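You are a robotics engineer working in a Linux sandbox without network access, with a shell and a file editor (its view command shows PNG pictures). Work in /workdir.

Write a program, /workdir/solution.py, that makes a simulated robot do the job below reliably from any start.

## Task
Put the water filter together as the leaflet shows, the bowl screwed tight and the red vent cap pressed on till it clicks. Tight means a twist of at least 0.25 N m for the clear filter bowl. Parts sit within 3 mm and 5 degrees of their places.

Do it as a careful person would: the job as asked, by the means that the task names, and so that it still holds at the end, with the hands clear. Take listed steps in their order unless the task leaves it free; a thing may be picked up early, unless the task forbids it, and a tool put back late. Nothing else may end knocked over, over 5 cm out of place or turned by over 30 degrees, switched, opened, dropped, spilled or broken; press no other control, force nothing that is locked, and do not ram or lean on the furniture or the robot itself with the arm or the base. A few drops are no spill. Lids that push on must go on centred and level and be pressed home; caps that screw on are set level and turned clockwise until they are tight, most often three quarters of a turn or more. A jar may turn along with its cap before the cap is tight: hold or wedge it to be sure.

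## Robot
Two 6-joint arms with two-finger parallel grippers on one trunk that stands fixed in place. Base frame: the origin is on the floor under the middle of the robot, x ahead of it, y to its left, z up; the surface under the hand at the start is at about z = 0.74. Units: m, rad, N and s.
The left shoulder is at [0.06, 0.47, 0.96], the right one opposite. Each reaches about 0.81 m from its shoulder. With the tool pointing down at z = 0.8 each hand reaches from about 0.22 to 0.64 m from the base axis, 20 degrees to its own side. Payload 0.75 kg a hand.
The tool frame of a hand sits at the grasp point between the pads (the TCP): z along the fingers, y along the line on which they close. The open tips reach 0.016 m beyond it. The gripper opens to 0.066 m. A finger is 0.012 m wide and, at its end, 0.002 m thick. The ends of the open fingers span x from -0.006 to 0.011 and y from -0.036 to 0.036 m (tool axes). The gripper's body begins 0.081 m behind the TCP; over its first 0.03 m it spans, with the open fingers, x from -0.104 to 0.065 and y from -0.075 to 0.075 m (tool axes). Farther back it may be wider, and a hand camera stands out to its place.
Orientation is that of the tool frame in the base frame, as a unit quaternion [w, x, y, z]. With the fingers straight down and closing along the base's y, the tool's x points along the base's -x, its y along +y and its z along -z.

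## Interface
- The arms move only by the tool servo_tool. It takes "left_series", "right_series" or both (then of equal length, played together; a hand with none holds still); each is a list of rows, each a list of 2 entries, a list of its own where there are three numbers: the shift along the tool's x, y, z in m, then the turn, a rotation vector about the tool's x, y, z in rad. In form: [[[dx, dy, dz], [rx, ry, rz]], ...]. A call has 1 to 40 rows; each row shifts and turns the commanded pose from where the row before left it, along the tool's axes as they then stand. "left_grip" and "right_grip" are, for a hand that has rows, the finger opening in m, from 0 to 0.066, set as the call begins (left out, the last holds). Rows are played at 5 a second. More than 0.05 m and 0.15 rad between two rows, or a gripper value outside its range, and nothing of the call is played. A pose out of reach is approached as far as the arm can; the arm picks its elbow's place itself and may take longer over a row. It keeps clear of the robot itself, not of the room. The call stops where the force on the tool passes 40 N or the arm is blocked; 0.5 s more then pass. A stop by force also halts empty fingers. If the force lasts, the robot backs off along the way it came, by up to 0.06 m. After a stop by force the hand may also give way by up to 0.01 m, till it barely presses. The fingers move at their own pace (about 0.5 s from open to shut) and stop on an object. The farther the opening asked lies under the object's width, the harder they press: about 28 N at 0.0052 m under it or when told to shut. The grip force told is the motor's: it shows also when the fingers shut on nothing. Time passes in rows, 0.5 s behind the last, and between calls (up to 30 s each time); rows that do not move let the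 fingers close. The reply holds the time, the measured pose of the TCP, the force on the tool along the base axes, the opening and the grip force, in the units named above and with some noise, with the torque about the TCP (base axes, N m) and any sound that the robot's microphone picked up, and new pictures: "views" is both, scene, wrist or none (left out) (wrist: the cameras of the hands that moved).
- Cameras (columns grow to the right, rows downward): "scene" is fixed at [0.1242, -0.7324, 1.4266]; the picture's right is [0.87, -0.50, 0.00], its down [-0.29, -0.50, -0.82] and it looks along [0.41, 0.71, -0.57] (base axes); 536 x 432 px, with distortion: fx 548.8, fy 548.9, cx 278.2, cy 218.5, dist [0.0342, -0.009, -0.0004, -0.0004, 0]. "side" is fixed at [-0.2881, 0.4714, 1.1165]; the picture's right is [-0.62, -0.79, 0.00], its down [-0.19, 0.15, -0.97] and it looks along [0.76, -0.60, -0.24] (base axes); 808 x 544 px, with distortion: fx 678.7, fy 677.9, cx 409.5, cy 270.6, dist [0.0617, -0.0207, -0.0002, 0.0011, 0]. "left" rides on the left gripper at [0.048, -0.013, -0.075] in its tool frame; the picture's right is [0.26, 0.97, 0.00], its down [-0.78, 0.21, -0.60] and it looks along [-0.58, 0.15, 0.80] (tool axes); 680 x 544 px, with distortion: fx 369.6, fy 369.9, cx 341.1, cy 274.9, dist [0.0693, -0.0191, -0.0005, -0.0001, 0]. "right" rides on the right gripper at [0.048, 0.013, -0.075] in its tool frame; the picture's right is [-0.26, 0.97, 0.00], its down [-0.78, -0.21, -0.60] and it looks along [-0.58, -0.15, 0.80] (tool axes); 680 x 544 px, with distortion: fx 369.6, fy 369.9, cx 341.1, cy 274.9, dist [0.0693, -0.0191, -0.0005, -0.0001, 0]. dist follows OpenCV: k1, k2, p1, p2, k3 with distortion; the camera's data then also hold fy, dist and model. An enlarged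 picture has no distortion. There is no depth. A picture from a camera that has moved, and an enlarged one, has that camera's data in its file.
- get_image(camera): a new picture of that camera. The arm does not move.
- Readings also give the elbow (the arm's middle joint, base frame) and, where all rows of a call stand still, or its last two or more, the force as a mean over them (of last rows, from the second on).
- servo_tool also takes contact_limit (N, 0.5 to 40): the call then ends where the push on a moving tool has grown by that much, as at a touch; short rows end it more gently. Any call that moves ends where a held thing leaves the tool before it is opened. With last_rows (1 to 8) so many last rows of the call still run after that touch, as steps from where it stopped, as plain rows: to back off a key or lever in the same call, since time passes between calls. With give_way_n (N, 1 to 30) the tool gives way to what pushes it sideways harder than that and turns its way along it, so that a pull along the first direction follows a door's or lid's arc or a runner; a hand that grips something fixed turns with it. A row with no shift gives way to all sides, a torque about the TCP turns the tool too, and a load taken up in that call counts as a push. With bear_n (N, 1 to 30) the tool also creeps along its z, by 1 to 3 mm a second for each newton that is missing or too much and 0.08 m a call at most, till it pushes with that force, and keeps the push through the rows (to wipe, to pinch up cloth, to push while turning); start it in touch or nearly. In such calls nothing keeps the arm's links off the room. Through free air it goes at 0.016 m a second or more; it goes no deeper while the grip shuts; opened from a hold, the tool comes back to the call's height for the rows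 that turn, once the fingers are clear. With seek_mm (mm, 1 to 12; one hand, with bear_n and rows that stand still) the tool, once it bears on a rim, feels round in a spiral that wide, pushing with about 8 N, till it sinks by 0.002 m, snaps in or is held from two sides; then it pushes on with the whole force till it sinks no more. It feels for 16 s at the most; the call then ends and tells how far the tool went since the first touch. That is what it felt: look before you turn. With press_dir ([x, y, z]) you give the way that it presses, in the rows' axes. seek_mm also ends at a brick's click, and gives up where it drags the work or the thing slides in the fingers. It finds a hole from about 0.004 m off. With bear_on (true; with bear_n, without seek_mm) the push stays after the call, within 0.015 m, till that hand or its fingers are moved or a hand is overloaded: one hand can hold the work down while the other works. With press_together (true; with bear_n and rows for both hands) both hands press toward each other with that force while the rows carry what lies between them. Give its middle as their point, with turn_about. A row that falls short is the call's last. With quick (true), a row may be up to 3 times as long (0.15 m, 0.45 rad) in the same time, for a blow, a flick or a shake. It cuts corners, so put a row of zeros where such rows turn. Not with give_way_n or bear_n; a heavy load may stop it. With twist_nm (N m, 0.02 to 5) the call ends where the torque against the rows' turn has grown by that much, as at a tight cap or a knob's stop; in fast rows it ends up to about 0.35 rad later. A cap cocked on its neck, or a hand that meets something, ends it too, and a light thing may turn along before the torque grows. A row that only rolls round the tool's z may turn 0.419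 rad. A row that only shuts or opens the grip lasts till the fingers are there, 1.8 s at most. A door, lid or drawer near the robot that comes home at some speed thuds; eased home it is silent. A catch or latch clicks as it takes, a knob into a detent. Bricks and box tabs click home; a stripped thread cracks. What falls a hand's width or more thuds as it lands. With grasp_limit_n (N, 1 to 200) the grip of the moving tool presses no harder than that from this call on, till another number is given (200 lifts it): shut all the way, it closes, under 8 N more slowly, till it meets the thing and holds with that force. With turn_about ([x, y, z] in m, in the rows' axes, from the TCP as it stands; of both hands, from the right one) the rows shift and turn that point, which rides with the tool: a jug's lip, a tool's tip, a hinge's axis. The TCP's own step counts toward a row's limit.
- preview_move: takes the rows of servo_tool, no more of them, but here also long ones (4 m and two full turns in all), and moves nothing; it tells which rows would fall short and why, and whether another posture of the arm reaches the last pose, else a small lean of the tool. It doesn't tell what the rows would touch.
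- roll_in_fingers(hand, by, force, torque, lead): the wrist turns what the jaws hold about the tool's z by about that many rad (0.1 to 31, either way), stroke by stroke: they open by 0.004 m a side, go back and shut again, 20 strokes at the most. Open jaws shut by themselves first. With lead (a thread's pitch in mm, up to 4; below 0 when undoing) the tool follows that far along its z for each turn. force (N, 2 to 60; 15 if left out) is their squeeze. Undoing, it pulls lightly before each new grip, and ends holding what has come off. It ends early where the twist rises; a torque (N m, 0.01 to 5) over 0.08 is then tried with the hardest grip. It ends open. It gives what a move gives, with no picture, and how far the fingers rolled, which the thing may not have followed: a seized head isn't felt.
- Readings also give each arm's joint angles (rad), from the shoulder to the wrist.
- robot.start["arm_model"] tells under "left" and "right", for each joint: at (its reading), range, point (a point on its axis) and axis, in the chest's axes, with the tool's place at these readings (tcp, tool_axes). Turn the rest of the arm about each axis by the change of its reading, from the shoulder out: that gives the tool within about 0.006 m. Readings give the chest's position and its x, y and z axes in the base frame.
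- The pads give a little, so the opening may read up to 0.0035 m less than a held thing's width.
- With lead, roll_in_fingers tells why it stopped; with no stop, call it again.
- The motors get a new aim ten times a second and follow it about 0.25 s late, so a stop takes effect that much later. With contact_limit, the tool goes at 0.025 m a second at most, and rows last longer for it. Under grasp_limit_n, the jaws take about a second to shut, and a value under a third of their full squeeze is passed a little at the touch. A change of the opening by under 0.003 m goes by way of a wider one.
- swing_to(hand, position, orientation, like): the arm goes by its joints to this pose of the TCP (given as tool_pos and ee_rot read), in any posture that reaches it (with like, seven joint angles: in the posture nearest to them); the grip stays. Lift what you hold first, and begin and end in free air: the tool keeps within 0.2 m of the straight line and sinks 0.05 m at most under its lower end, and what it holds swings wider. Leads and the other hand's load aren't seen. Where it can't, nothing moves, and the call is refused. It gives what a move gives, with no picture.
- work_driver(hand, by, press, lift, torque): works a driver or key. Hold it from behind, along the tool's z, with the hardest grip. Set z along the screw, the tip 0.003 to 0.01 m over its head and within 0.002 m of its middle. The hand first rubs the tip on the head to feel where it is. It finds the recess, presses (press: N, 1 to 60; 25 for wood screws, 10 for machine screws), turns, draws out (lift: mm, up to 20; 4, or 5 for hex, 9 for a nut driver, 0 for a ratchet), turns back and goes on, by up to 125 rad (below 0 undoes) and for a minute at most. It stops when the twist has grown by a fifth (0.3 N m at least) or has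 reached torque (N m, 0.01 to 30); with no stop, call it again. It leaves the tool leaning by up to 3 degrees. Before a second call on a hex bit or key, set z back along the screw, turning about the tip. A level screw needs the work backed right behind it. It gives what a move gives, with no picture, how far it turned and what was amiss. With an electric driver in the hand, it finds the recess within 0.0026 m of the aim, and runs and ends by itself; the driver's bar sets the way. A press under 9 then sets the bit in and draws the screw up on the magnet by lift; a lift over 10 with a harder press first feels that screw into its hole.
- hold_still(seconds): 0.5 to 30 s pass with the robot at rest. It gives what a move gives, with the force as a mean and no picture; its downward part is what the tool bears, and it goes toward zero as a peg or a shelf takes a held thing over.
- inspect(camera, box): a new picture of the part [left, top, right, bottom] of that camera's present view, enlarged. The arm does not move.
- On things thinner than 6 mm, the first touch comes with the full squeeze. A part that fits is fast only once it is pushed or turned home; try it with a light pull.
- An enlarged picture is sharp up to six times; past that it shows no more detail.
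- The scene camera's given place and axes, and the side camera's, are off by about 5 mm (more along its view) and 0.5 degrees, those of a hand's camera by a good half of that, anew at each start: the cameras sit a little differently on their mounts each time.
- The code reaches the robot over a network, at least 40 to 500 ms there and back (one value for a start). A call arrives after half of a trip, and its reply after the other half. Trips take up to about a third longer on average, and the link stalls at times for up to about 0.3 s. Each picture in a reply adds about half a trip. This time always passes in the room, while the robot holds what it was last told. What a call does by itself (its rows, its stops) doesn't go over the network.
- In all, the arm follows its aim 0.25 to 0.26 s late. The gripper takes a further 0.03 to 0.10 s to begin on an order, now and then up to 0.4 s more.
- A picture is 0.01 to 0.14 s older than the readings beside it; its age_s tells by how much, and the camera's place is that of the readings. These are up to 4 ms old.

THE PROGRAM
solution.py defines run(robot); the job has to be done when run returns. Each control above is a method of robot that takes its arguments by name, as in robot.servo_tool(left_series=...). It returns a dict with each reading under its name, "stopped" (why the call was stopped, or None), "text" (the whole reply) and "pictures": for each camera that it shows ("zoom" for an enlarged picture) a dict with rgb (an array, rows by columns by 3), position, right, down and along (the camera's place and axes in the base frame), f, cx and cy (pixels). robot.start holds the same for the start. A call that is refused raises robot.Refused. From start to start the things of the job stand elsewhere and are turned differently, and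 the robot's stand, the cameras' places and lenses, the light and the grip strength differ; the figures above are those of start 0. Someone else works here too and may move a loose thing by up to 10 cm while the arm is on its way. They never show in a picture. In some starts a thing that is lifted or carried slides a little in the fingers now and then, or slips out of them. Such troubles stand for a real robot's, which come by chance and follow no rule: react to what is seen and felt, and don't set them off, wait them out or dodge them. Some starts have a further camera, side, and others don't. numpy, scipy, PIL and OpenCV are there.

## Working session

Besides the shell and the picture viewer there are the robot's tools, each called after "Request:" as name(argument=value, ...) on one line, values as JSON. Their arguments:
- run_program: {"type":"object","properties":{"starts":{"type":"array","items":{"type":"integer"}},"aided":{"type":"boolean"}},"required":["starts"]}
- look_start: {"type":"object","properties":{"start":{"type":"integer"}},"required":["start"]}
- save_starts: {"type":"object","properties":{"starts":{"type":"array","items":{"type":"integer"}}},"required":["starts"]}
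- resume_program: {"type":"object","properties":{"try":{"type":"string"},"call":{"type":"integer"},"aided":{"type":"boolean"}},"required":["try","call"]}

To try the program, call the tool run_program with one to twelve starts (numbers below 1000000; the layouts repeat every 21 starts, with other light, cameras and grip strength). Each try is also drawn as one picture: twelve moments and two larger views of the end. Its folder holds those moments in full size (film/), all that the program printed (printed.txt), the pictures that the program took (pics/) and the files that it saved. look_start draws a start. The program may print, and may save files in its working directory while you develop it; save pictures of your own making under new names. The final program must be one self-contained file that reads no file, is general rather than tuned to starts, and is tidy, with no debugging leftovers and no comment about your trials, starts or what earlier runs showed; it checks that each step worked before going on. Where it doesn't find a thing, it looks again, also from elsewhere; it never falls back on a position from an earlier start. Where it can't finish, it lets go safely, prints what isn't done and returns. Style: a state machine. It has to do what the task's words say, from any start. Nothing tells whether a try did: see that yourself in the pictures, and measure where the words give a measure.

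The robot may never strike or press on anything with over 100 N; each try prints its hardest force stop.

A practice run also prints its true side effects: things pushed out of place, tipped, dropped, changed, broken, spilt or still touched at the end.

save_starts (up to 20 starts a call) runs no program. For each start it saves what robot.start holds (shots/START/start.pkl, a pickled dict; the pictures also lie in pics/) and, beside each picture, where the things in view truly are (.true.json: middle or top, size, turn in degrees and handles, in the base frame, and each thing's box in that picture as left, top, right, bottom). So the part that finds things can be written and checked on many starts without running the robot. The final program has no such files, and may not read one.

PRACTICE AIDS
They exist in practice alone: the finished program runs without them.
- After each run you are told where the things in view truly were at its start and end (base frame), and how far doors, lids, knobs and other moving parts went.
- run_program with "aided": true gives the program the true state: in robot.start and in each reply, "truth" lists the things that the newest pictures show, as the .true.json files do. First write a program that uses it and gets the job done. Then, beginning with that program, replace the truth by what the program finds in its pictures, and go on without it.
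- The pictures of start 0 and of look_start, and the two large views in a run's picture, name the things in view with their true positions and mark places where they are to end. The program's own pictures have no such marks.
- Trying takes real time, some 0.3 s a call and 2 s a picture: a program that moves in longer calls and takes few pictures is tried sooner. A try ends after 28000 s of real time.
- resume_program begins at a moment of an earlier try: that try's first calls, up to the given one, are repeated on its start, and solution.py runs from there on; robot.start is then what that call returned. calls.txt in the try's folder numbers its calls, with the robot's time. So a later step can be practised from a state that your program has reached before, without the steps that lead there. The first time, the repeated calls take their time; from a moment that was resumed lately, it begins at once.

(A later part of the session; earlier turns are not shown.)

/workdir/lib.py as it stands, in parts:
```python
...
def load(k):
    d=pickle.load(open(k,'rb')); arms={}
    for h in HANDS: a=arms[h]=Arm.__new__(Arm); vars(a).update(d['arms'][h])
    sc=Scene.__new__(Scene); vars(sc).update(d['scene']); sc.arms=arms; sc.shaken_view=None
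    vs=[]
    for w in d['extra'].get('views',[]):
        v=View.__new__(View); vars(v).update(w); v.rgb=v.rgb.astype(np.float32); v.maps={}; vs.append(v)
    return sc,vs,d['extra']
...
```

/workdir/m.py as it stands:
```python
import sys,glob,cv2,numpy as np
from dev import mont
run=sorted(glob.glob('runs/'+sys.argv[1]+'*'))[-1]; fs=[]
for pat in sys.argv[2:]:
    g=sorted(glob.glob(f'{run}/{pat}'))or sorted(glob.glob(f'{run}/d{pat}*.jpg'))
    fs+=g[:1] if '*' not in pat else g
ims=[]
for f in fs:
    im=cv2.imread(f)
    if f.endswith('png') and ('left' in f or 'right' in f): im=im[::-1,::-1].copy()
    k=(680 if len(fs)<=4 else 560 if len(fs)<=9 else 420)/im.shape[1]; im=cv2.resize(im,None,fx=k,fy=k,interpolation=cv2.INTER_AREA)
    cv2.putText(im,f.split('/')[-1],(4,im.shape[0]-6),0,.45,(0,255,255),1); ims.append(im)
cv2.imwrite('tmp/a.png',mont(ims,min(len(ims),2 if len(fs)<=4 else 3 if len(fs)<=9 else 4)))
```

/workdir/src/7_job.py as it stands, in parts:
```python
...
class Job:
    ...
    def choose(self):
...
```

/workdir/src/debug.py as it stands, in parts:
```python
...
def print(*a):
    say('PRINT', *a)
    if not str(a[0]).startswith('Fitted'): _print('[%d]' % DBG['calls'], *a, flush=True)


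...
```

```bash
cd /workdir && ls runs/051_start3005 | head -40; cat src/3_scene.py
```

```text
calls.txt
d000_001_right_right.jpg
d000_002_left_left.jpg
d006_003_scene_head.jpg
d006_004_scene_head.jpg
d006_005_right_head.jpg
d006_006_side_head.jpg
d006_007_right_head.jpg
d006_008_side_ring.jpg
d006_009_scene_ring.jpg
d006_010_left_ring.jpg
d006_011_side_ring.jpg
d006_012_left_ring.jpg
d006_013_right_yellow.jpg
d006_014_right_yellow.jpg
d006_015_side_yellow.jpg
d006_016_right_yellow.jpg
d006_017_scene_green.jpg
d006_018_scene_green.jpg
d006_019_right_green.jpg
d006_020_left_green.jpg
d006_021_side_green.jpg
d006_022_side_bowl.jpg
d006_023_scene_bowl.jpg
d006_024_right_bowl.jpg
d006_025_left_bowl.jpg
d006_026_side_bowl.jpg
d006_027_right_cap.jpg
d006_028_scene_cap.jpg
d006_029_right_cap.jpg
d006_030_left_cap.jpg
d006_031_side_cap.jpg
d006_032_left_cap.jpg
d009_033_left_head.jpg
d009_034_left_ring.jpg
d011_035_left_head.jpg
d011_036_left_ring.jpg
d020_037_left_ring.jpg
d024_038_scene_head.jpg
d024_039_right_head.jpg


# ---------------------------------------------------------------- what is where

ON_TABLE = np.array([0.001, 0.001, 1e-4, 0.008, 0.008, 0.0001])
IN_HAND = np.array([0.04, 0.04, 1e-4, 0.001, 0.001, 0.001])
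ASKEW = np.array([0.15, 0.15, 1e-4, 0.004, 0.004, 0.004])
ON_HEAD = np.array([0.003, 0.003, 1e-4, 0.0003, 0.0003, 0.0004])
FIT_NOISE = np.array([0.002, 0.002, 0.002, 0.00015, 0.00015, 0.00015])
SIZE_DOUBT = {"ring": 0.04, "cap": 0.02}
# How mottled an end of a part must look to be the marked one.
MARKED_END = {"yellow": 0.13, "green": 0.075, "cap": 0.17}
CAMERA_SHAKE = np.array([0.0008, 0.0008, 0.0008, 0.0002, 0.0002, 0.0002])


class Scene:
    """One Gaussian estimate of the things' poses and of the errors of the arms and cameras.

    Each block of six numbers is a small rotation and shift, or six joint offsets.
    """

    def __init__(self, arms):
        self.arms = arms
        sigmas = {}
        for hand in HANDS:
            sigmas[hand, "base"] = [0.010] * 3 + [0.006] * 3
            sigmas[hand, "joints"] = [0.012] * 3 + [0.03] * 3
            sigmas[hand, "mount"] = [0.015] * 3 + [0.003] * 3
            sigmas[hand, "fingers"] = [0.004] * 3 + [0.002, 0.002, 0.003]
        for camera in ("scene", "side"):
            sigmas[camera, "mount"] = [0.007] * 3 + [0.004, 0.004, 0.008]
        for name in SHAPES:
            sigmas[name] = ON_TABLE
        sigmas["shake"] = CAMERA_SHAKE
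        self.blocks = {key: np.arange(6 * i, 6 * i + 6) for i, key in enumerate(sigmas)}
        self.state = np.zeros(6 * len(sigmas))
        self.covariance = np.diag(np.concatenate(list(sigmas.values())) ** 2)
        self.anchors = {}
        self.mishaps = []
        self.shaken_view = None

    def put(self, name, frame, sigma, parent=None):
        """Start a thing's estimate afresh: in the room, on another thing or in a hand."""
        self.anchors[name] = parent, frame
        self.reset(name, sigma)

    def reset(self, key, sigma):
        index = self.blocks[key]
        self.state[index] = 0.0
        self.covariance[index, :] = self.covariance[:, index] = 0.0
        self.covariance[index, index] = np.square(sigma)

    def copy(self):
        other = copy.copy(self)
        other.state, other.covariance, other.anchors = self.state.copy(), self.covariance.copy(), dict(self.anchors)
        return other

    def forget(self, name):
        self.anchors.pop(name, None)

    def loosen(self, key, sigma):
        index = self.blocks[key]
        self.covariance[index, index] += np.square(sigma)

    def parent(self, name):
        return self.anchors[name][0]

    def local(self, name):
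        return self.anchors[name][1] @ nudge(self.state[self.blocks[name]])

    def arm_error(self, hand, joints, state):
        error = about(np.array([0.5, 0.0, 0.8]), turn(state[self.blocks[hand, "base"]][:3]))
        error[:3, 3] += state[self.blocks[hand, "base"]][3:]
        _, points, axes = self.arms[hand].chain(joints)
        for point, axis, offset in zip(points, axes, state[self.blocks[hand, "joints"]]):
            error = error @ about(point, turn(axis * offset))
        return error

    def camera_pose(self, view, state=None):
        state = self.state if state is None else state
        mounted = view.read_pose @ nudge(state[self.blocks[view.camera, "mount"]]) @ nudge(state[self.blocks["shake"]])
        if view.camera in HANDS:
            return self.arm_error(view.camera, view.joints, state) @ mounted
        return mounted

    def tool_error(self, hand, state):
        camera = self.arms[hand].camera
        return (camera @ nudge(state[self.blocks[hand, "mount"]]) @ inverse(camera)
                @ nudge(state[self.blocks[hand, "fingers"]]))

    def pose_of(self, name, state=None):
        """The true pose of a thing, or of a hand's tool."""
        state = self.state if state is None else state
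        if name in HANDS:
            arm = self.arms[name]
            return self.arm_error(name, arm.joints, state) @ arm.tool @ self.tool_error(name, state)
        parent, frame = self.anchors[name]
        frame = frame @ nudge(state[self.blocks[name]])
        return frame if parent is None else self.pose_of(parent, state) @ frame

    def tool_at(self, hand, joints):
        return self.arm_error(hand, joints, self.state) @ self.arms[hand].chain(joints)[0] @ self.tool_error(hand, self.state)

    def reading_for(self, hand, goal, near):
        """The joint angles that read so when the tool is truly at the goal, or None."""
        joints = near
        tool_error = inverse(self.tool_error(hand, self.state))
        for _ in range(3):
            joints = self.arms[hand].solve(inverse(self.arm_error(hand, joints, self.state)) @ goal @ tool_error, near)
        return joints

    def relative(self, view, name, state):
        """The pose of a thing in the frame of the camera that took the view."""
        hand = view.camera
        if hand in HANDS and (name == hand or (name not in HANDS and self.parent(name) == hand)):
            tool = inverse(self.arms[hand].camera) @ nudge(state[self.blocks[hand, "fingers"]])
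            return tool if name == hand else tool @ self.anchors[name][1] @ nudge(state[self.blocks[name]])
        return inverse(self.camera_pose(view, state)) @ self.pose_of(name, state)

    def involved(self, view, name):
        owners = {view.camera, "shake"}
        while name is not None:
            owners.add(name)
            name = None if name in HANDS else self.parent(name)
        return np.concatenate([index for key, index in self.blocks.items() if key in owners or key[0] in owners])

    def finger_masks(self, view):
        if view.camera not in HANDS:
            return []
        tool = self.relative(view, view.camera, self.state)
        gap = self.arms[view.camera].opening
        return [hull(apply(tool, finger(side, gap, True)))[1] for side in (-1, 1)]

    def surroundings(self, view, name):
        bodies = {other: SHAPES[other].pieces for other in self.anchors if other != name}
        bodies.update({hand: hand_pieces(hand, round(self.arms[hand].opening / MM)) for hand in HANDS if hand != view.camera})
        others = []
        for other, pieces in bodies.items():
            frame = self.relative(view, other, self.state)
            others += [(piece, frame) for piece in pieces if apply(frame, piece.points)[:, 2].min() > 0.005]
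        return others

    def measure(self, view, name, pieces=None):
        """Fit a thing's outline in a view. Returns the fit, and what accept() needs, or None."""
        if view is not self.shaken_view:
            self.reset("shake", CAMERA_SHAKE)
            self.shaken_view = view
        index = self.involved(view, name)
        placed = self.relative(view, name, self.state)
        back = inverse(placed)

        def moved(values):
            state = self.state.copy()
            state[index] = values
            step = back @ self.relative(view, name, state)
            skew = (step - step.T) / 2
            return np.array([skew[2, 1], skew[0, 2], skew[1, 0], *step[:3, 3]])

        pieces = pieces or (BOWL_ON_HEAD if (name, self.parent(name)) == ("bowl", "head") else SHAPES[name].pieces)
        others, masks = [], []
        if name not in HANDS:
            others, masks = self.surroundings(view, name), self.finger_masks(view)
        if not trace(view, pieces, placed, others, masks):
            return None
        link = slopes(moved, self.state[index])[1]
        prior = link @ self.covariance[np.ix_(index, index)] @ link.T + np.diag(FIT_NOISE ** 2)
        if name not in HANDS and self.parent(name) in HANDS:
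            depth = SIZE_DOUBT.get(name, 0.01) * back[:3, 3]
            prior[3:, 3:] += np.outer(depth, depth)
        fit = fit_outline(view, lambda frame: trace(view, pieces, frame, others, masks), placed, prior)
        return fit and (fit, self.covariance[:, index] @ link.T @ np.linalg.inv(prior), prior)

    def accept(self, fit, gain, prior):
        self.state += gain @ fit.change
        self.covariance -= gain @ (prior - fit.covariance) @ gain.T
        self.covariance = (self.covariance + self.covariance.T) / 2

    def observe(self, view, name, pieces=None, surprise=5.5):
        """Take in a view of a thing, if its outline is there as expected. Returns the share of it that is, or zero."""
        result = self.measure(view, name, pieces)
        support = 0.35 if name in HANDS else 0.45 if name == "cap" else 0.55
        if result and result[0].support >= support and result[0].count >= 14 and result[0].surprise < surprise:
            self.accept(*result)
            return result[0].support
        return 0.0

    def track(self, view, name, slack):
        """Take in a view of a thing that may have moved by about the slack since it was last seen."""
        if self.observe(view, name, surprise=3.5):
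            return True
        before = self.covariance.copy()
        self.loosen(name, slack)
        if self.observe(view, name):
            return True
        self.covariance = before
        return False

    def recognise(self, views, name, guesses, parent):
        """Find a thing by one of several (pose, sigma) guesses, and take it in there. If none fits, nothing changes."""
        best = 0.0, None
        for frame, sigma in guesses:
            trial = self.copy()
            trial.put(name, frame, sigma, parent)
            score = sum(max(trial.observe(view, name) - 0.45, 0.0) for view in views)
            best = max(best, (score, trial), key=lambda option: option[0])
        if best[0] < 0.15:
            return False
        vars(self).update(vars(best[1]))
        return True

    def observe_fingers(self, view):
        tips = [Piece(finger(side, self.arms[view.camera].opening, False), "black") for side in (-1, 1)]
        return self.observe(view, view.camera, tips)


def probe_points(name, places, eye):
    """For a thing stood at each place: points that show its colour, and points just clear of it."""
    shape = SHAPES[name]
    toward = (eye - places) * [1, 1, 0]
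    toward /= np.linalg.norm(toward, axis=1, keepdims=True) + 1e-9
    r, h = shape.radius / MM, shape.height / MM

    def arc(radius, height, first, last, count):
        return [(radius * np.cos(a), radius * np.sin(a), height) for a in np.linspace(first, last, count) * DEG]

    if name == "head":
        inner = arc(33, 26, 0, 330, 12) + arc(33, 8, -60, 60, 3) + arc(20, 48, -90, 90, 5)
        outer = arc(80, 0, -75, 75, 6) + arc(75, 30, 90, 270, 8)
    elif name == "ring":
        inner = arc(27.6, 4, 0, 340, 18)
        outer = arc(39, 0, -75, 75, 6) + arc(39, 8, 105, 255, 6) + arc(12, 4, 0, 300, 6)
    elif name == "bowl":
        inner = arc(29.5, 7, -70, 70, 9)
        outer = arc(38, 0, -90, 90, 7) + arc(29, 32, -50, 50, 5)
    else:
        inner = arc(0.7 * r, 0.2 * h, -90, 90, 5) + arc(0.7 * r, 0.85 * h, 0, 300, 6)
        outer = arc(r + 7, 0, -90, 90, 5) + arc(r + 7, h, 90, 270, 5)
    axes = np.stack([toward, np.cross(UP, toward), np.broadcast_to(UP, toward.shape)], 1)
    return [places[:, None] + MM * np.array(points) @ axes for points in (inner, outer)]


def own_colour(scene, view, name):
    """Where a view shows a thing's colour, other than on the fingers, the leaflet or the head."""
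    image = view.colour_map(SHAPES[name].colour).copy()
    covers = scene.finger_masks(view)
    for other in {"leaflet", "head"} & set(scene.anchors) - {name}:
        if other == "leaflet" or name == "bowl":
            frame = scene.relative(view, other, scene.state)
            covers += [hull(apply(frame, piece.points))[1] for piece in SHAPES[other].pieces]
    for polygon in covers:
        corners = view.pixels(np.column_stack([polygon, np.ones(len(polygon))]))
        cv2.fillConvexPoly(image, corners.clip(-30000, 30000).astype(np.int32), 0.0)
    return image


def likely_places(scene, view, name):
    """The places on the table where a view most looks like the thing standing upright."""
    image = own_colour(scene, view, name)
    camera = scene.camera_pose(view)
    places = table_grid(0.006 if name == "head" else 0.0035)
    places = places[view.contains(view.pixels(apply(inverse(camera), places)))]
    if not len(places):
        return []
    scores = []
    for some in np.array_split(places, len(places) // 10000 + 1):
        inner, outer = (view.pixels(apply(inverse(camera), points)) for points in probe_points(name, some, camera[:3, 3]))
        scores.append((sample(image, inner) * view.contains(inner)).mean(1) - sample(image, outer).mean(1))
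    score = np.concatenate(scores)
    found = []
    while len(found) < 4 and score.max() > 0.3:
        found.append((float(score.max()), places[score.argmax()]))
        score[np.linalg.norm(places - found[-1][1], axis=1) < 0.03] = 0.0
    return found


def stands_free(scene, name, place):
    """Whether a thing could stand at a place, given the leaflet and the head."""
    if "leaflet" in scene.anchors:
        x, y, _ = apply(inverse(scene.pose_of("leaflet")), place)
        if x > 0 and abs(y) < LEAFLET_WIDTH / 2:
            return False
    if name != "head" and "head" in scene.anchors:
        return norm(place - scene.pose_of("head")[:3, 3]) > 0.03 + SHAPES[name].radius
    return True


def find_upright(scene, views, name):
    """Look for a thing anywhere on the table, and take it into the scene if its outline fits."""
    scene.forget(name)
    trials = []
    for view in views:
        for score, place in likely_places(scene, view, name):
            if not stands_free(scene, name, place):
                continue
            for yaw in np.arange(-75, 90, 30) * DEG if name == "head" else [0.0]:
                sigma = np.array([1e-4, 1e-4, 0.25, 0.006, 0.006, 1e-4]) if name == "head" else ON_TABLE * [1, 1, 1, 0.4, 0.4, 1]
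                scene.put(name, pose(turn(yaw * UP), place), sigma)
                result = scene.measure(view, name)
                if result and result[0].support > 0.55 and result[0].count >= 14:
                    trials.append((result[0].support + score, view, scene.local(name), sigma))
                scene.forget(name)
    if not trials:
        return False
    _, view, frame, sigma = max(trials, key=lambda trial: trial[0])
    scene.put(name, frame, sigma)
    result = scene.measure(view, name)
    scene.put(name, frame @ nudge(result[0].change * [0, 0, 1, 1, 1, 0]), sigma * [1, 1, 0.3, 6, 6, 1])
    if not scene.observe(view, name):
        scene.forget(name)
    return name in scene.anchors


def fallen_guesses(scene, view, name):
    """Poses in which a part, on the table or on the assembly, would make a patch of its colour in a view."""
    shape = SHAPES[name]
    camera, head = scene.camera_pose(view), scene.pose_of("head")[:3, 3]
    patches = cv2.morphologyEx(np.uint8(own_colour(scene, view, name) > 0.5), cv2.MORPH_CLOSE, np.ones((5, 5)))
    stances = [(0.0, 0.0)] + [(azimuth, 25 if name == "ring" else 90) for azimuth in range(0, 360, 20)]
    for box in cv2.connectedComponentsWithStats(patches)[2][1:]:
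        line = camera[:3, :3] @ view.direction(box[:2] + box[2:4] / 2 - 0.5)
        for level, (azimuth, tip) in product([0.0, BLOCK_TOP] + [BOWL_TOP] * (name == "cap"), stances):
            frame = resting(name, (TABLE_Z + level) * UP, azimuth * DEG, tip * DEG)
            middle = apply(frame, shape.pieces[0].points.mean(0))
            depth = (middle[2] - camera[2, 3]) / line[2]
            place = camera[:3, 3] + depth * line
            if not 1.2 < box[2:4].max() * depth / view.focal[0] / shape.radius < 4.5:
                continue
            if norm((place - head)[:2]) < (0.06 if level else 0.7):
                yield shifted(frame, place - middle)


def find_fallen(scene, views, name):
    """Look for a part that may lie in any way, and take it into the scene if its outline fits."""
    guesses = [(scene.pose_of(name), 0.3 * ASKEW)] if find_upright(scene, views, name) else []
    scene.forget(name)
    frames = [frame for view in views for frame in fallen_guesses(scene, view, name)]
    scores = np.zeros(len(frames))
    for view in views if frames else []:
        back = inverse(scene.camera_pose(view))
        for points, image in ((SHAPES[name].pieces[0].points[::5], own_colour(scene, view, name)),
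                              (skin(name)[::3], -view.colour_map("table"))):
            pixels = view.pixels(np.array([apply(back @ frame, points) for frame in frames]))
            scores += (sample(image, pixels) * view.contains(pixels)).mean(1)
    return scene.recognise(views, name, guesses + [(frames[i], ASKEW) for i in np.argsort(-scores)[:12]], None)


def seems_reversed(scene, views, name):
    """Whether a part is the other way round than noted: a cartridge has rings on top, the cap a hollow beneath."""
    radii = np.linspace(0, 7, 20) if name == "cap" else np.linspace(10, 19.5, 20)
    evidence = 0.0
    for view in views:
        trial = scene.copy()
        if not trial.observe(view, name):
            continue
        frame = trial.relative(view, name, trial.state)
        facing = unit(middle_of(name, frame)) @ frame[:3, 2]
        at_top = facing < 0
        pixels = view.pixels(apply(frame, lathe([(radius, at_top * SHAPES[name].height / MM) for radius in radii], 12)))
        if abs(facing) > 0.3 and sample(view.colour_map(SHAPES[name].colour), pixels).mean() > 0.3:
            mottling = np.median(np.log(sample(view.rgb, pixels) + 6).reshape(20, 12, 3).std(0).max(-1))
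            marked = np.clip(np.log2(mottling / MARKED_END[name] + 1e-6), -1, 1)
            evidence += abs(facing) * (marked if at_top == (name == "cap") else -marked)
    return evidence > 0


def find_leaflet(scene, views):
    """Place the leaflet so that paper gives way to table at its foot and sides, in all views."""
    across = np.linspace(-0.2, 0.2, 15)
    slope = np.array([LEAFLET_LEAN, 0, SHAPES["leaflet"].height])
    face = np.array([share * slope + [0, y, 0] for share in (0.02, 0.05, 0.2, 0.5, 0.9) for y in across])
    sides = (-0.222, 0.222, -0.235, 0.235)
    clear = np.array([[x, y, 0] for x in (-0.008, -0.02) for y in across]
                     + [share * slope + [0, y, 0] for share in (0.0, 0.05, 0.1, 0.2) for y in sides])
    images = [view.colour_map("table") - (1 - view.colour_map("table")) * view.colour_map("paper") for view in views]

    def scores(options):
        cos, sin = np.cos(options[:, 2:]), np.sin(options[:, 2:])
        total = np.zeros(len(options))
        for points, sign in ((face, -1), (clear, 1)):
            x, y, z = points.T
            room = np.stack([options[:, :1] + cos * x - sin * y, options[:, 1:2] + sin * x + cos * y,
                             np.broadcast_to(TABLE_Z + z, (len(options), len(z)))], -1)
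            for view, image in zip(views, images):
                pixels = view.pixels(apply(inverse(scene.camera_pose(view)), room))
                total += sign * (sample(image, pixels) * view.contains(pixels)).mean(1)
        return total

    def lattice(*axes):
        return np.stack(np.meshgrid(*axes), -1).reshape(-1, 3)

    options = lattice(np.arange(0.42, 0.8, 0.015), np.arange(-0.5, 0.51, 0.04), np.arange(-72, 73, 6) * DEG)
    for count, size in ((40, 0.6), (8, 0.3), (1, 0.15)):
        steps = np.linspace(-size, size, 5)
        best = options[np.argsort(-scores(options))[:count]]
        options = (best[:, None] + lattice(0.015 * steps, 0.04 * steps, 6 * DEG * steps)).reshape(-1, 3)
    x, y, yaw = options[scores(options).argmax()]
    scene.put("leaflet", pose(turn(yaw * UP), [x, y, TABLE_Z]), ON_TABLE)
```

```bash
cd /workdir && cat src/debug.py
```

```text
# ================================================================ DEV LAYER
import pickle, time
np.set_printoptions(precision=4, suppress=True, linewidth=200)
DBG = dict(n=0, robot=None, calls=0, clock=0, truth={}, draw=True, log=[])
TKEY = dict(ring='black', yellow='yellow', green='green', bowl='clear', cap='red')


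_print = print


def say(*a):
    with open('log.txt', 'a') as f: _print('[%3d %5.1f]' % (DBG['calls'], DBG['clock']), *a, file=f)


def print(*a):
    say('PRINT', *a)
    if not str(a[0]).startswith('Fitted'): _print('[%d]' % DBG['calls'], *a, flush=True)


class Spy:
    def __init__(self, robot):
        self._r = robot; self.start = robot.start; self.Refused = robot.Refused; self._note(robot.start)

    def _note(self, reply):
        DBG['clock'] = reply.get('clock', DBG['clock'])
        for t in reply.get('truth') or []:
            if isinstance(t, dict): DBG['truth'][t['name'].split()[0]] = dict(t, call=DBG['calls'])

    def __getattr__(self, name):
        f = getattr(self._r, name)
        def call(**kw):
            r = f(**kw); DBG['calls'] += 1; self._note(r); DBG['last'] = r
            extra = [l for l in r['text'].split('\n') if not l.startswith(('clock', 'left_', 'right_', 'chest', 'truth', 'left joints allow', 'right joints allow', 'stops so far'))]
            if name not in ('get_image', 'inspect') and (r['stopped'] or any(extra)): say('   !!', name, [l[:110] for l in extra])
            return r
        return call


_read = Arm.read


def read(self, reply):
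    _read(self, reply); self.squeeze = reply[self.hand + "_grip_force"]; self.force = np.array(reply[self.hand + "_force"]); self.torque = np.array(reply[self.hand + "_wrist_torque"])


Arm.read = read
_recognise = Scene.recognise


def recognise(self, views, name, *a):
    DBG['quiet'] = True; t = time.process_time()
    try: ok = _recognise(self, views, name, *a)
    finally: DBG['quiet'] = False
    say('   recognise', name, ok, 'cpu %.1f' % (time.process_time() - t))
    for v in views if ok else []: self.copy().observe(v, name)
    return ok


Scene.recognise = recognise
_measure, _accept, _observe = Scene.measure, Scene.accept, Scene.observe


def dbg_draw(scene, view, name, pieces, before, ok, text):
    im = view.rgb.astype(np.uint8)[:, :, ::-1].copy()
    pieces = pieces or (BOWL_ON_HEAD if (name, scene.parent(name)) == ('bowl', 'head') else SHAPES[name].pieces)
    others, masks = ([], []) if name in HANDS else (scene.surroundings(view, name), scene.finger_masks(view))
    pts = []
    for frame, col in ((before, (0, 160, 255)), (scene.relative(view, name, scene.state), (0, 255, 0) if ok else (0, 0, 255))):
        for o in trace(view, pieces, frame, others, masks):
            for p in o.pixels[::2]: cv2.circle(im, (int(p[0] * 8), int(p[1] * 8)), 6, col, -1, cv2.LINE_AA, 3); pts.append(p)
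    if not pts: return
    if view.camera in HANDS: im = im[::-1, ::-1].copy()
    cv2.putText(im, text, (4, 16), 0, .5, (255, 255, 255), 3); cv2.putText(im, text, (4, 16), 0, .5, (0, 0, 0), 1)
    DBG['n'] += 1
    cv2.imwrite('d%03d_%03d_%s_%s.jpg' % (DBG['calls'], DBG['n'], view.camera, name), im, [1, 85])


def observe(self, view, name, *a, **kw):
    before = self.relative(view, name, self.state); got = []
    def spy(s, *b, **k):
        r = _measure(s, *b, **k); got.append(r); return r
    Scene.measure = spy
    try: ok = _observe(self, view, name, *a, **kw)
    finally: Scene.measure = _measure
    if got and got[0] and not DBG.get('quiet'):
        f = got[0][0]
        text = '%s %s%s %s sup %.2f n %d sur %.1f d(mm) %s rot %.1f' % (name, view.camera, '*' if not view.dist.any() else '', 'ok' if ok else 'NO', f.support, f.count, f.surprise, np.round(f.change[3:] / MM, 1), norm(f.change[:2]) / DEG)
        say('     obs', text)
        if DBG['draw']: dbg_draw(self, view, name, kw.get('pieces') or (a[0] if len(a) > 0 else None), before, ok, text)
    return ok


Scene.observe = observe


def report(cell, name):
    P = cell.scene.pose_of(name); c = apply(P, np.array([0, 0, SHAPES[name].height / 2])); t = DBG['truth'].get(TKEY.get(name))
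    s = '%s est %s tilt %.1f' % (name, np.round(c / MM, 1), tilt_of(P) / DEG)
    if 'head' in cell.scene.anchors and name != 'head': s += ' foot-head %s' % np.round((P[:3, 3] - cell.scene.pose_of('head')[:3, 3]) / MM, 1)
    if t: s += ' | true(%d) %s tilt %s yaw %s' % (t['call'], np.round(np.array(t['centre']) / MM), t['tilt'], t['yaw'])
    say('  >>', s)


_move = Cell.move


def move(self, hand, *goals, **kw):
    r = _move(self, hand, *goals, **kw); goal = goals[-1]; T = self.scene.pose_of(hand); arm = self.arms[hand]
    say('   mv', hand, 'to', np.round(goal[:3, 3] / MM), 'err', np.round((T[:3, 3] - goal[:3, 3]) / MM, 1), 'deg', np.round(turn_vector(T[:3, :3] @ goal[:3, :3].T) / DEG, 1),
        'b', np.round(arm.bias / MM, 1), 'F', np.round(arm.force).astype(int), 'M', np.round(arm.torque, 2), 'op %.1f/%.0f' % (arm.opening / MM, arm.squeeze))
    return r


Cell.move = move
_travel = Cell.travel


def travel(self, hand, goal, *a, **kw):
    t = time.process_time(); r = _travel(self, hand, goal, *a, **kw); T = self.scene.pose_of(hand); arm = self.arms[hand]
    say('   travel', hand, 'q', np.round(arm.joints, 2), 'op %.1f' % (arm.opening / MM), 'cpu %.1f' % (time.process_time() - t))
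    return r


Cell.travel = travel
_push = Arm.push


def push(self, force, **kw):
    before = self.tool; r = _push(self, force, **kw)
    if force: say('   push', force, 'moved', np.round((self.tool - before)[:3, 3] / MM, 1), 'deg', np.round(turn_vector(self.tool[:3, :3] @ before[:3, :3].T) / DEG, 1), 'F', self.force, 'M', self.torque)
    return r


Arm.push = push
_fit_outline = fit_outline


def measure(self, view, name, pieces=None, *a, **kw):
    r = _measure0(self, view, name, pieces, *a, **kw)
    if r and name not in HANDS and not pieces:
        DBG['log'].append(('fit', DBG['calls'], view.camera, float(view.rgb[::3, ::3].sum(dtype=float)), view.cast, name, self.relative(view, name, self.state), r[2],
                           {o: self.relative(view, o, self.state) for o in self.anchors if o != name}, self.finger_masks(view), r[0].support, r[0].change))
    return r


_measure0 = _measure; _measure = Scene.measure = measure
_run = globals().get('run')


def _state(n):
    f = getattr(Job, n)
    def g(self, *a, **k):
        p = self.plan; t = time.process_time()
        if n in STATES:
            say('STATE', n, p.name, p.hand, ('cost %.1f lean %d side %d az %d %d spot %s' % (p.cost, round(p.lean / DEG), p.side, p.pick_azimuth / DEG, p.place_azimuth / DEG, p.rest is not None and (np.round(p.rest[:3, 3], 3), round(tilt_of(p.rest) / DEG)))) if n == 'approach' else '')
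            keep(self.cell, '%03d_%s' % (DBG['calls'], n), job={k: vars(v) if isinstance(v, Plan) else v for k, v in vars(self).items() if k not in ('cell', 'scene') and not callable(v)}, state=n)
        try: r = f(self, *a, **k)
        except Trouble as e:
            if n in STATES: say('TROUBLE in', n, e)
            raise
        if n in ('see_load', 'seen_at', 'approach', 'review') and p.name in self.scene.anchors: report(self.cell, p.name)
        if n == 'examine_fallen':
            for o in self.to_do:
                if o in self.scene.anchors and (o in self.fallen or o == self.to_do[0]): report(self.cell, o)
        if n == 'take_in':
            for o in self.to_do:
                if o in self.scene.anchors: report(self.cell, o)
            say('missing', r, 'cpu %.1f' % (time.process_time() - t))
        if n == 'turn_bowl': say('turned', round(self.turned / DEG, 1), 'short %.1f twist %.2f' % (r / DEG, r / self.arm.give()), 'M', self.arm.torque, 'F', self.arm.force, 'op %.1f' % (self.arm.opening / MM))
        if n == 'reach_round_bowl': p = self.plan; say('strokes', p.hand, 'lean', round(p.lean / DEG, 1), 'az', round(p.pick_azimuth / DEG), round(p.place_azimuth / DEG), 'q', np.round(self.arm.joints, 2))
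        if n in ('choose', 'examine_fallen'): say('cpu %.1f' % (time.process_time() - t))
        return r
    g.__name__ = n; setattr(Job, n, g)


import re as _re
_JOB_SRC = open('/workdir/src/7_job.py').read()
STATES = [n for n, f in vars(Job).items() if callable(f) and n not in ('run', '__init__') and (_re.search(r'return [^\n]*self\.%s\b(?!\()|: self\.%s\b(?!\()|, self\.%s\)|= self\.%s\b(?!\()' % (n, n, n, n), _JOB_SRC) or n in ('begin', 'give_up'))]
for _n in STATES + ['see_load', 'seen_at', 'take_in', 'turn_bowl', 'reach_round_bowl']: _state(_n)


def resume(robot, path, state=None):
    cell, extra = restore(robot, path); job = Job.__new__(Job); job.twist = 0.0; job.rounds = 0; job.fallen = set(); job.taken = None; job.pickup = np.zeros(3); vars(job).update(extra['job']); job.plan.pop('spot', None); job.plan = Plan(**job.plan); job.cell, job.scene = cell, cell.scene
    if job.taken is None and job.plan.name in job.scene.anchors: job.taken = job.scene.local(job.plan.name)
    job.begin = getattr(job, state or extra['state'])
    return job


def keep(cell, tag, **extra):
    d = dict(scene={k: v for k, v in vars(cell.scene).items() if k not in ('arms', 'shaken_view')}, casts=cell.casts, first=[{k: v for k, v in vars(w).items() if k not in ('rgb', 'maps')} for w in cell.first_views], arms={h: {k: v for k, v in vars(a).items() if k != 'robot'} for h, a in cell.arms.items()},
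             extra={k: vars(v) if isinstance(v, Plan) else v for k, v in extra.items()}, calls=DBG['calls'])
    pickle.dump(d, open('keep_%s.pkl' % tag, 'wb'))


def restore(robot, path):
    d = pickle.load(open(path, 'rb')); cell = Cell.__new__(Cell); cell.robot = robot; cell.casts = d['casts']; cell.arms = {}; cell.sounds = d['arms']['left']['sounds']
    for h in HANDS: a = cell.arms[h] = Arm.__new__(Arm); vars(a).update(d['arms'][h]); a.robot = robot; a.sounds = cell.sounds
    cell.scene = Scene.__new__(Scene); cell.scene.mishaps = []; vars(cell.scene).update(d['scene']); cell.scene.arms = cell.arms; DBG['calls'] = d['calls']; cell.scene.shaken_view = None
    cell.first_views = [View.__new__(View) for w in d['first']]
    for v, w in zip(cell.first_views, d['first']): vars(v).update(w)
    return cell, d['extra']


def run(robot):
    try: (globals().get('experiment') or _run)(Spy(robot))
    finally: pickle.dump(DBG['log'], open('log.pkl', 'wb'))
```

```bash
cd /workdir && python3 m.py 051_start3005 'd006_004_scene_head.jpg' 'd009_033_left_head.jpg' 'd011_035_left_head.jpg' 'd024_040_left_head.jpg'; python3 - <<'E'
import pickle,glob,numpy as np
for f in sorted(glob.glob('/workdir/runs/051_start3005/keep_*choose.pkl'))[:4]:
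    d=pickle.load(open(f,'rb')); s=d['scene']; fr=s['anchors']['head'][1]; print(f[-16:], np.degrees(np.arctan2(fr[1,0],fr[0,0])), fr[:3,3], np.degrees(s['state'][s['blocks']['head']][2]))
E
```

```text
p_006_choose.pkl -15.259985455460685 [ 0.5222365  -0.04315537  0.74      ] -0.8624716091500807
p_024_choose.pkl -15.259985455460685 [ 0.5222365  -0.04315537  0.74      ] 0.7789799578695842
p_042_choose.pkl -15.259985455460685 [ 0.5222365  -0.04315537  0.74      ] 1.0407975543796901
p_060_choose.pkl -15.259985455460685 [ 0.5222365  -0.04315537  0.74      ] 1.1585902560188597
```

View /workdir/tmp/a.png

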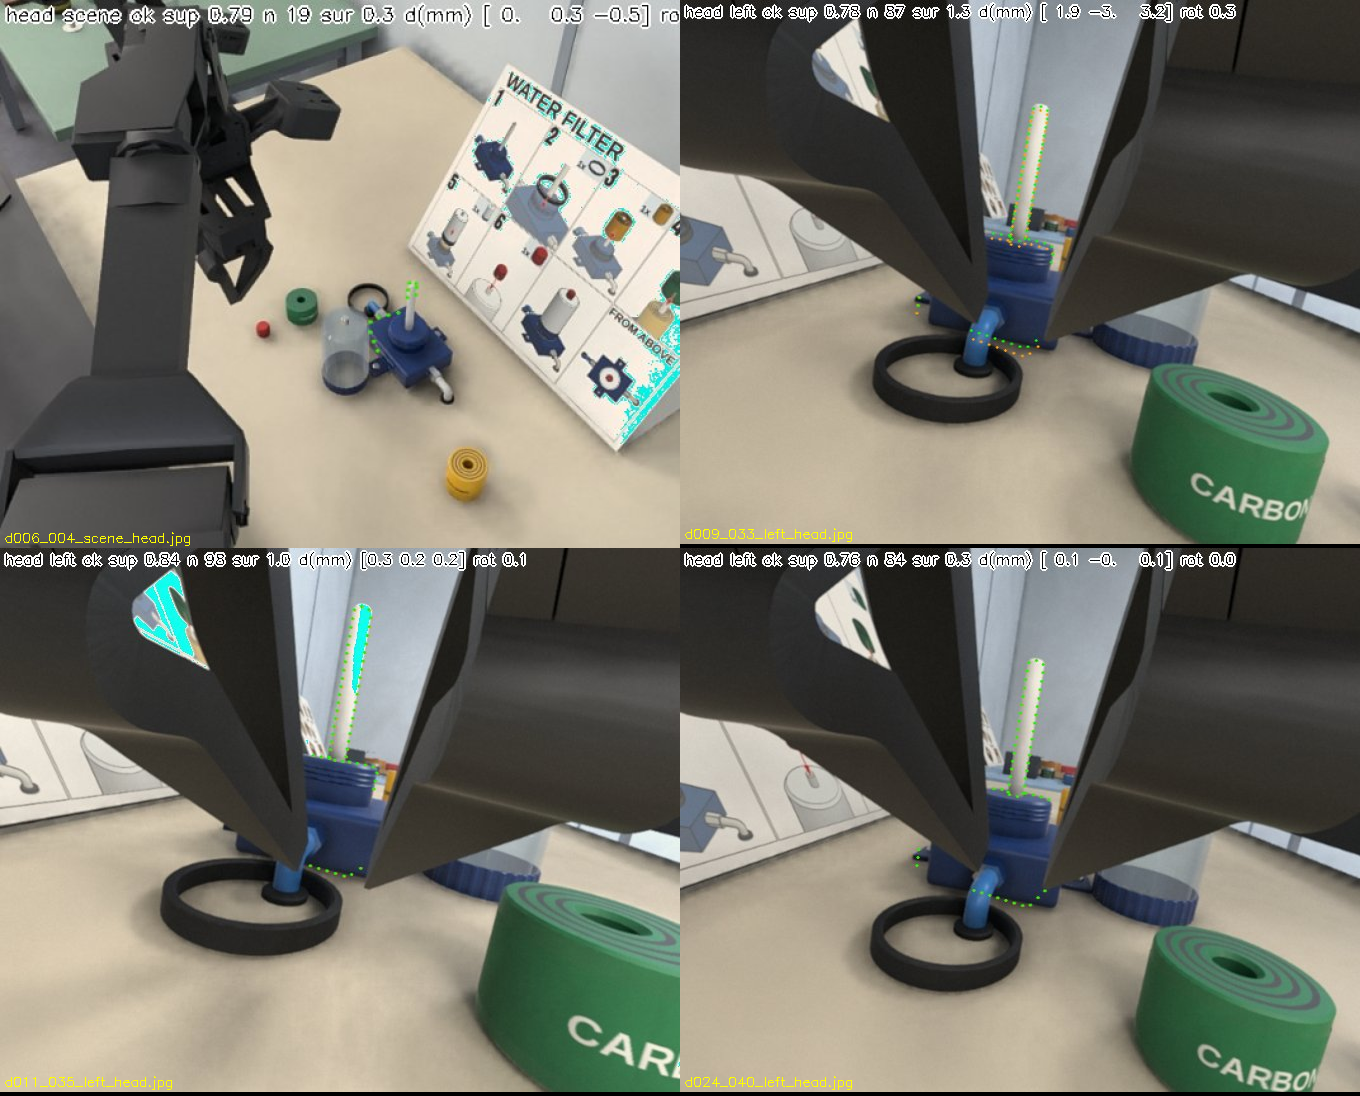

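```bash
cd /workdir && cat src/2_vision.py
```

```text
# ---------------------------------------------------------------- pictures

TABLE_TINT = np.array([0.07, 0.0, -0.13])
WORK_AREA = (0.19, 0.80, -0.56, 0.56)


def sample(image, pixels):
    grid = np.ascontiguousarray(pixels.reshape(len(pixels), -1, 2), np.float32)
    values = cv2.remap(image, grid, None, cv2.INTER_LINEAR, borderMode=cv2.BORDER_REPLICATE)
    return values.reshape(pixels.shape[:-1] + image.shape[2:])


def table_grid(step, area=WORK_AREA):
    x, y = np.meshgrid(np.arange(area[0], area[1], step), np.arange(area[2], area[3], step), indexing="ij")
    return np.column_stack([x.ravel(), y.ravel(), np.full(x.size, TABLE_Z)])


def tint(rgb):
    """Red and blue against green, as logarithms."""
    logs = np.log(np.maximum(rgb, 0.0) + 6.0)
    return logs[..., 0] - logs[..., 1], logs[..., 2] - logs[..., 1]


def balanced(raw, cast):
    """A picture with a colour cast taken out. A burnt-out channel counts as at least as strong as in the table's colour."""
    rgb = raw * np.exp(-cast)
    return (rgb + ramp(raw, 238, 250) * np.maximum(raw[..., 1:2] * np.exp(TABLE_TINT) - rgb, 0.0)).astype(np.float32)


class View:
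    """A picture with its camera. The camera's colour cast is told from the table, once enough of that is in sight."""

    def __init__(self, camera, picture, joints=None, cast=None):
        self.camera, self.joints = camera, joints
        raw = np.asarray(picture["rgb"], np.float32)
        self.size = np.array(raw.shape[1::-1])
        u, _, vt = np.linalg.svd(np.column_stack([picture[key] for key in ("right", "down", "along")]))
        self.read_pose = pose(u @ vt, picture["position"])
        self.focal = np.array([picture["f"], picture.get("fy", picture["f"])], float)
        self.centre = np.array([picture["cx"], picture["cy"]], float)
        self.dist = np.asarray(picture.get("dist", np.zeros(5)), float)
        self.cast = self.table_cast(raw) if cast is None else cast
        self.rgb = raw if self.cast is None else balanced(raw, self.cast)
        self.white = max(float(np.percentile(self.rgb[::4, ::4].max(2), 80)), 60.0)
        self.maps = {}

    def table_cast(self, raw):
        """Where a channel burns out on much of the table, its true strength shows in the rest."""
        pixels = self.pixels(apply(inverse(self.read_pose), table_grid(0.007, (0.28, 0.58, -0.4, 0.4))))
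        colours = sample(raw, pixels)[self.contains(pixels)]
        if len(colours) < 400:
            return None
        colours = colours[colours[:, 1] >= 0.55 * np.percentile(colours[:, 1], 85)]
        ratios = np.log((colours + 1) / (colours[:, 1:2] + 1))
        burnt = ((colours > 245) & (colours[:, 1:2] < 215)).mean(0)
        return np.array([np.quantile(ratio, 0.5 + 0.48 * share) for ratio, share in zip(ratios.T, burnt)]) - TABLE_TINT

    def pixels(self, points):
        """Project points that are given in the camera's frame."""
        depth = np.maximum(points[..., 2], 0.005)
        x, y = points[..., 0] / depth, points[..., 1] / depth
        k1, k2, p1, p2, k3 = self.dist
        r2 = np.minimum(x * x + y * y, 2.0)
        scale = 1 + r2 * (k1 + r2 * (k2 + r2 * k3))
        u = x * scale + 2 * p1 * x * y + p2 * (r2 + 2 * x * x)
        v = y * scale + p1 * (r2 + 2 * y * y) + 2 * p2 * x * y
        return np.stack([u, v], -1) * self.focal + self.centre

    def direction(self, pixel):
        """The line of sight through a pixel, in the camera's frame, with a depth of one."""
        line = np.array([0.0, 0.0, 1.0])
        for _ in range(5):
            line[:2] += (pixel - self.pixels(line)) / self.focal
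        return line

    def contains(self, pixels, margin=0.0):
        return ((pixels >= margin) & (pixels <= self.size - 1 - margin)).all(-1)

    def likeness(self, colour, rgb):
        red, blue = tint(rgb)
        light = rgb.max(-1) / self.white
        if colour == "blue":
            return ramp(blue - 0.5 * red, 0.17, 0.31)
        if colour == "yellow":
            return ramp(-blue, 0.35, 0.6) * ramp(red, -0.05, 0.1) * ramp(-red, -0.7, -0.5)
        if colour == "green":
            return ramp(-red - np.maximum(blue, 0), 0.1, 0.25) * ramp(-blue, -0.1, 0.0)
        if colour == "red":
            return ramp(red, 0.36, 0.58) * ramp(blue, -0.7, -0.5)
        if colour == "table":
            return ramp(-np.hypot(red - TABLE_TINT[0], blue - TABLE_TINT[2]), -0.095, -0.05)
        if colour == "paper":
            return ramp(-np.hypot(red, blue), -0.25, -0.15) * ramp(light, 0.45, 0.65)
        grey = ramp(-np.hypot(red, blue), -0.45, -0.3)
        if colour == "black":
            return ramp(-light, -0.42, -0.3) * grey
        return ramp(light, 0.35, 0.5) * grey

    def colour_map(self, colour):
        if colour not in self.maps:
            smooth = cv2.GaussianBlur(self.rgb, (0, 0), 2.0 if colour in ("table", "paper") else 0.6)
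            self.maps[colour] = self.likeness(colour, smooth).astype(np.float32)
        return self.maps[colour]


@dataclass
class Outline:
    """Samples along the visible outline of a piece, with outward normals and the width of printed stripes."""
    colour: str
    points: np.ndarray
    pixels: np.ndarray
    normals: np.ndarray
    stripe: float


def hull(points):
    """The convex outline of points in a camera's frame: their order, and their directions."""
    flat = points[:, :2] / np.maximum(points[:, 2:], 0.005)
    order = cv2.convexHull((flat * 1000).astype(np.float32), returnPoints=False)[:, 0]
    return order, flat[order]


def depth_within(polygon, flat):
    edge = np.roll(polygon, -1, 0) - polygon
    length = np.linalg.norm(edge, axis=1)
    real = length > 1e-6
    inward = np.column_stack([-edge[real, 1], edge[real, 0]]) / length[real, None]
    return (flat @ inward.T - (polygon[real] * inward).sum(1)).min(1)


def trace_piece(view, piece, placed):
    order, flat = hull(apply(placed, piece.points))
    order, flat = np.append(order, order[0]), np.vstack([flat, flat[:1]])
    along = np.append(0, np.cumsum(np.linalg.norm(np.diff(flat, axis=0), axis=1))) * view.focal[0]
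    count = int(np.clip(along[-1] / 4.0, 30, 300))
    at = (np.arange(count) + 0.5) * along[-1] / count
    index = np.searchsorted(along, at) - 1
    share = (at - along[index]) / (along[index + 1] - along[index])
    step = piece.points[order[index + 1]] - piece.points[order[index]]
    points = piece.points[order[index]] + share[:, None] * step
    pixels = view.pixels(apply(placed, points))
    tangent = view.pixels(apply(placed, points + 0.01 * step)) - pixels
    tangent /= np.linalg.norm(tangent, axis=1, keepdims=True) + 1e-12
    return points, pixels, tangent[:, ::-1] * ([-1, 1] if piece.hole else [1, -1])


def trace(view, pieces, placed, others=(), masks=()):
    """The visible outlines of pieces. Others are (piece, pose) pairs that may hide them; masks always do."""
    around = [(piece, placed) for piece in pieces] + list(others)
    hulls = [hull(apply(frame, piece.points))[1] for piece, frame in around]
    outlines = []
    for piece in pieces:
        if piece.colour is None or apply(placed, piece.points)[:, 2].min() < 0.01:
            continue
        points, pixels, normals = trace_piece(view, piece, placed)
        seen = apply(placed, points)
        flat = seen[:, :2] / seen[:, 2:]
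        keep = view.contains(pixels, 5)
        for mask in masks:
            keep &= depth_within(mask, flat) * view.focal[0] < -3
        for (other, frame), polygon in zip(around, hulls):
            own = other in pieces
            if other is piece or not keep.any():
                continue
            inside = depth_within(polygon, flat) * view.focal[0]
            if other.hole:
                if piece.hole and own:
                    keep &= inside > 0
            elif other.colour == piece.colour and not (own and piece.hole):
                keep &= inside < -2
            elif other.planes is not None and (own or other.colour != "glass") and (inside > 0).any():
                back = inverse(frame)
                keep &= ~other.hides(back[:3, 3], apply(back, seen))
        if keep.sum() >= 3:
            stripe = 2 * MM * view.focal[0] / seen[:, 2].mean() if piece.colour in ("yellow", "green") else 0.0
            outlines.append(Outline(piece.colour, points[keep], pixels[keep], normals[keep], stripe))
    return outlines


def find_edges(view, outline, reach):
    """For each sample, how far along its normal the colour ends, and how clearly."""
    step = max(0.5, reach / 16)
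    stripe = int(outline.stripe / step / 2)
    span = int(reach / step) + int(np.ceil(4.0 / step)) + 2 * stripe + 1
    offsets = np.arange(-span, span + 1) * step
    normals = outline.normals[:, None, None]
    grid = (outline.pixels[:, None, None] + offsets[:, None, None] * normals
            + np.array([-1.3, 0, 1.3])[:, None] * normals[..., ::-1] * [1, -1])
    kernel = cv2.getGaussianKernel(9, max(0.7 / step, 0.6))
    profile = cv2.sepFilter2D(sample(view.rgb, grid).mean(2), -1, kernel, np.ones(1), borderType=cv2.BORDER_REPLICATE)
    slope = np.linalg.norm(np.gradient(profile, axis=1), axis=2) / step
    gap = max(round(2.5 / step), 1)
    if outline.colour == "glass":
        red, blue = tint(profile)
        quality = ramp(np.roll(blue - red, gap, 1) - np.roll(blue - red, -gap, 1), 0.005, 0.04) * slope / (slope + 2)
        quality *= 1 - np.roll(view.likeness("blue", profile), gap, 1)
    elif outline.colour == "steel":
        quality = slope / (slope + 8)
    else:
        like = maximum_filter1d(view.likeness(outline.colour, profile), 2 * stripe + 1, axis=1)
        beyond = np.roll(like, -gap - stripe, 1) * (0.4 if outline.colour == "white" else 1.0)
        quality = np.roll(like, gap + stripe, 1) * (1 - beyond) * slope / (slope + 4)
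    quality *= (slope >= np.roll(slope, 1, 1)) & (slope > np.roll(slope, -1, 1)) & (np.abs(offsets) <= reach)
    best = (quality * np.exp(-0.7 * (offsets / reach) ** 2)).argmax(1).clip(1, len(offsets) - 2)
    rows = np.arange(len(best))
    before, peak, after = (slope[rows, best + k] for k in (-1, 0, 1))
    fraction = 0.5 * (before - after) / np.minimum(before - 2 * peak + after, -1e-6)
    weight = quality[rows, best]
    return offsets[best] + step * fraction.clip(-0.5, 0.5), np.where(weight > 0.2, weight, 0.0)


def best_shift(view, outlines, reach):
    """The shift in the picture that lays the outlines best round their colours."""
    steps = np.linspace(-reach, reach, 2 * int(min(reach / 1.5, 25)) + 1)
    shifts = np.stack(np.meshgrid(steps, steps), -1).reshape(-1, 1, 2)
    gap = max(steps[1] - steps[0], 2.0)
    score = -0.5 * np.linalg.norm(shifts[:, 0], axis=1) / reach
    for outline in outlines:
        if outline.colour not in ("white", "glass", "steel"):
            image = view.colour_map(outline.colour)
            inner = sample(image, outline.pixels - gap * outline.normals + shifts)
            outer = sample(image, outline.pixels + gap * outline.normals + shifts)
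            score += (inner * (1 - outer)).sum(1)
    return shifts[score.argmax(), 0]


@dataclass
class Fit:
    change: np.ndarray
    covariance: np.ndarray
    support: float
    count: int
    surprise: float


def slopes(function, at):
    value = function(at)
    return value, np.stack([(function(at + 1e-6 * e) - value) / 1e-6 for e in np.eye(len(at))], -1)


def fit_outline(view, outlines_at, placed, prior):
    """Refine a body's pose in the camera's frame. The change and its prior are in the body's frame."""
    change = np.zeros(6)
    outlines = outlines_at(placed)
    if sum(len(o.points) for o in outlines) < 12:
        return None
    points = np.concatenate([o.points for o in outlines])
    _, motion = slopes(lambda c: view.pixels(apply(placed @ nudge(c), points)), change)
    mean = motion.mean(0)
    spread = np.sqrt(np.trace(mean @ prior @ mean.T))
    if spread > 2.5:
        shift = best_shift(view, outlines, min(3 * spread + 3, 150))
        change = prior @ mean.T @ np.linalg.solve(mean @ prior @ mean.T + np.eye(2), shift)
    widest = np.sqrt(np.einsum("nij,jk,nik->n", motion, prior, motion).max())
    size = np.ptp(np.concatenate([o.pixels for o in outlines]), axis=0).max()
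    first = np.clip(min(2.5 * widest, 0.15 * size), 3, 30)
    information = np.linalg.inv(prior)
    for reach in np.append(np.geomspace(first, 2.5, 3 + int(first / 5)), 2.5):
        outlines = outlines_at(placed @ nudge(change))
        if not outlines:
            return None
        points, pixels, normals = (np.concatenate([getattr(o, key) for o in outlines])
                                   for key in ("points", "pixels", "normals"))
        offset, weight = np.concatenate([find_edges(view, o, reach) for o in outlines], axis=1)
        edges = pixels + offset[:, None] * normals
        miss, jacobian = slopes(lambda c: ((view.pixels(apply(placed @ nudge(c), points)) - edges) * normals).sum(1), change)
        step = np.zeros(6)
        for scale in np.geomspace(reach, max(reach / 3, 1.0), 6):
            trust = weight / (1 + ((miss + jacobian @ step) / scale) ** 2) ** 2 / scale ** 2
            total = jacobian.T @ (jacobian * trust[:, None]) + information
            step = -np.linalg.solve(total, jacobian.T @ (trust * miss) + information @ change)
        change = change + step
    good = (weight > 0) & (np.abs(miss + jacobian @ step) < 1.3)
    plain = np.concatenate([np.full(len(o.points), o.colour not in ("glass", "steel")) for o in outlines])
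    counted = good | plain if plain.sum() >= 12 else np.ones(len(good), bool)
    return Fit(change, np.linalg.inv(total), good.sum() / counted.sum(), int(good.sum()),
               float(np.sqrt(change @ information @ change)))
```

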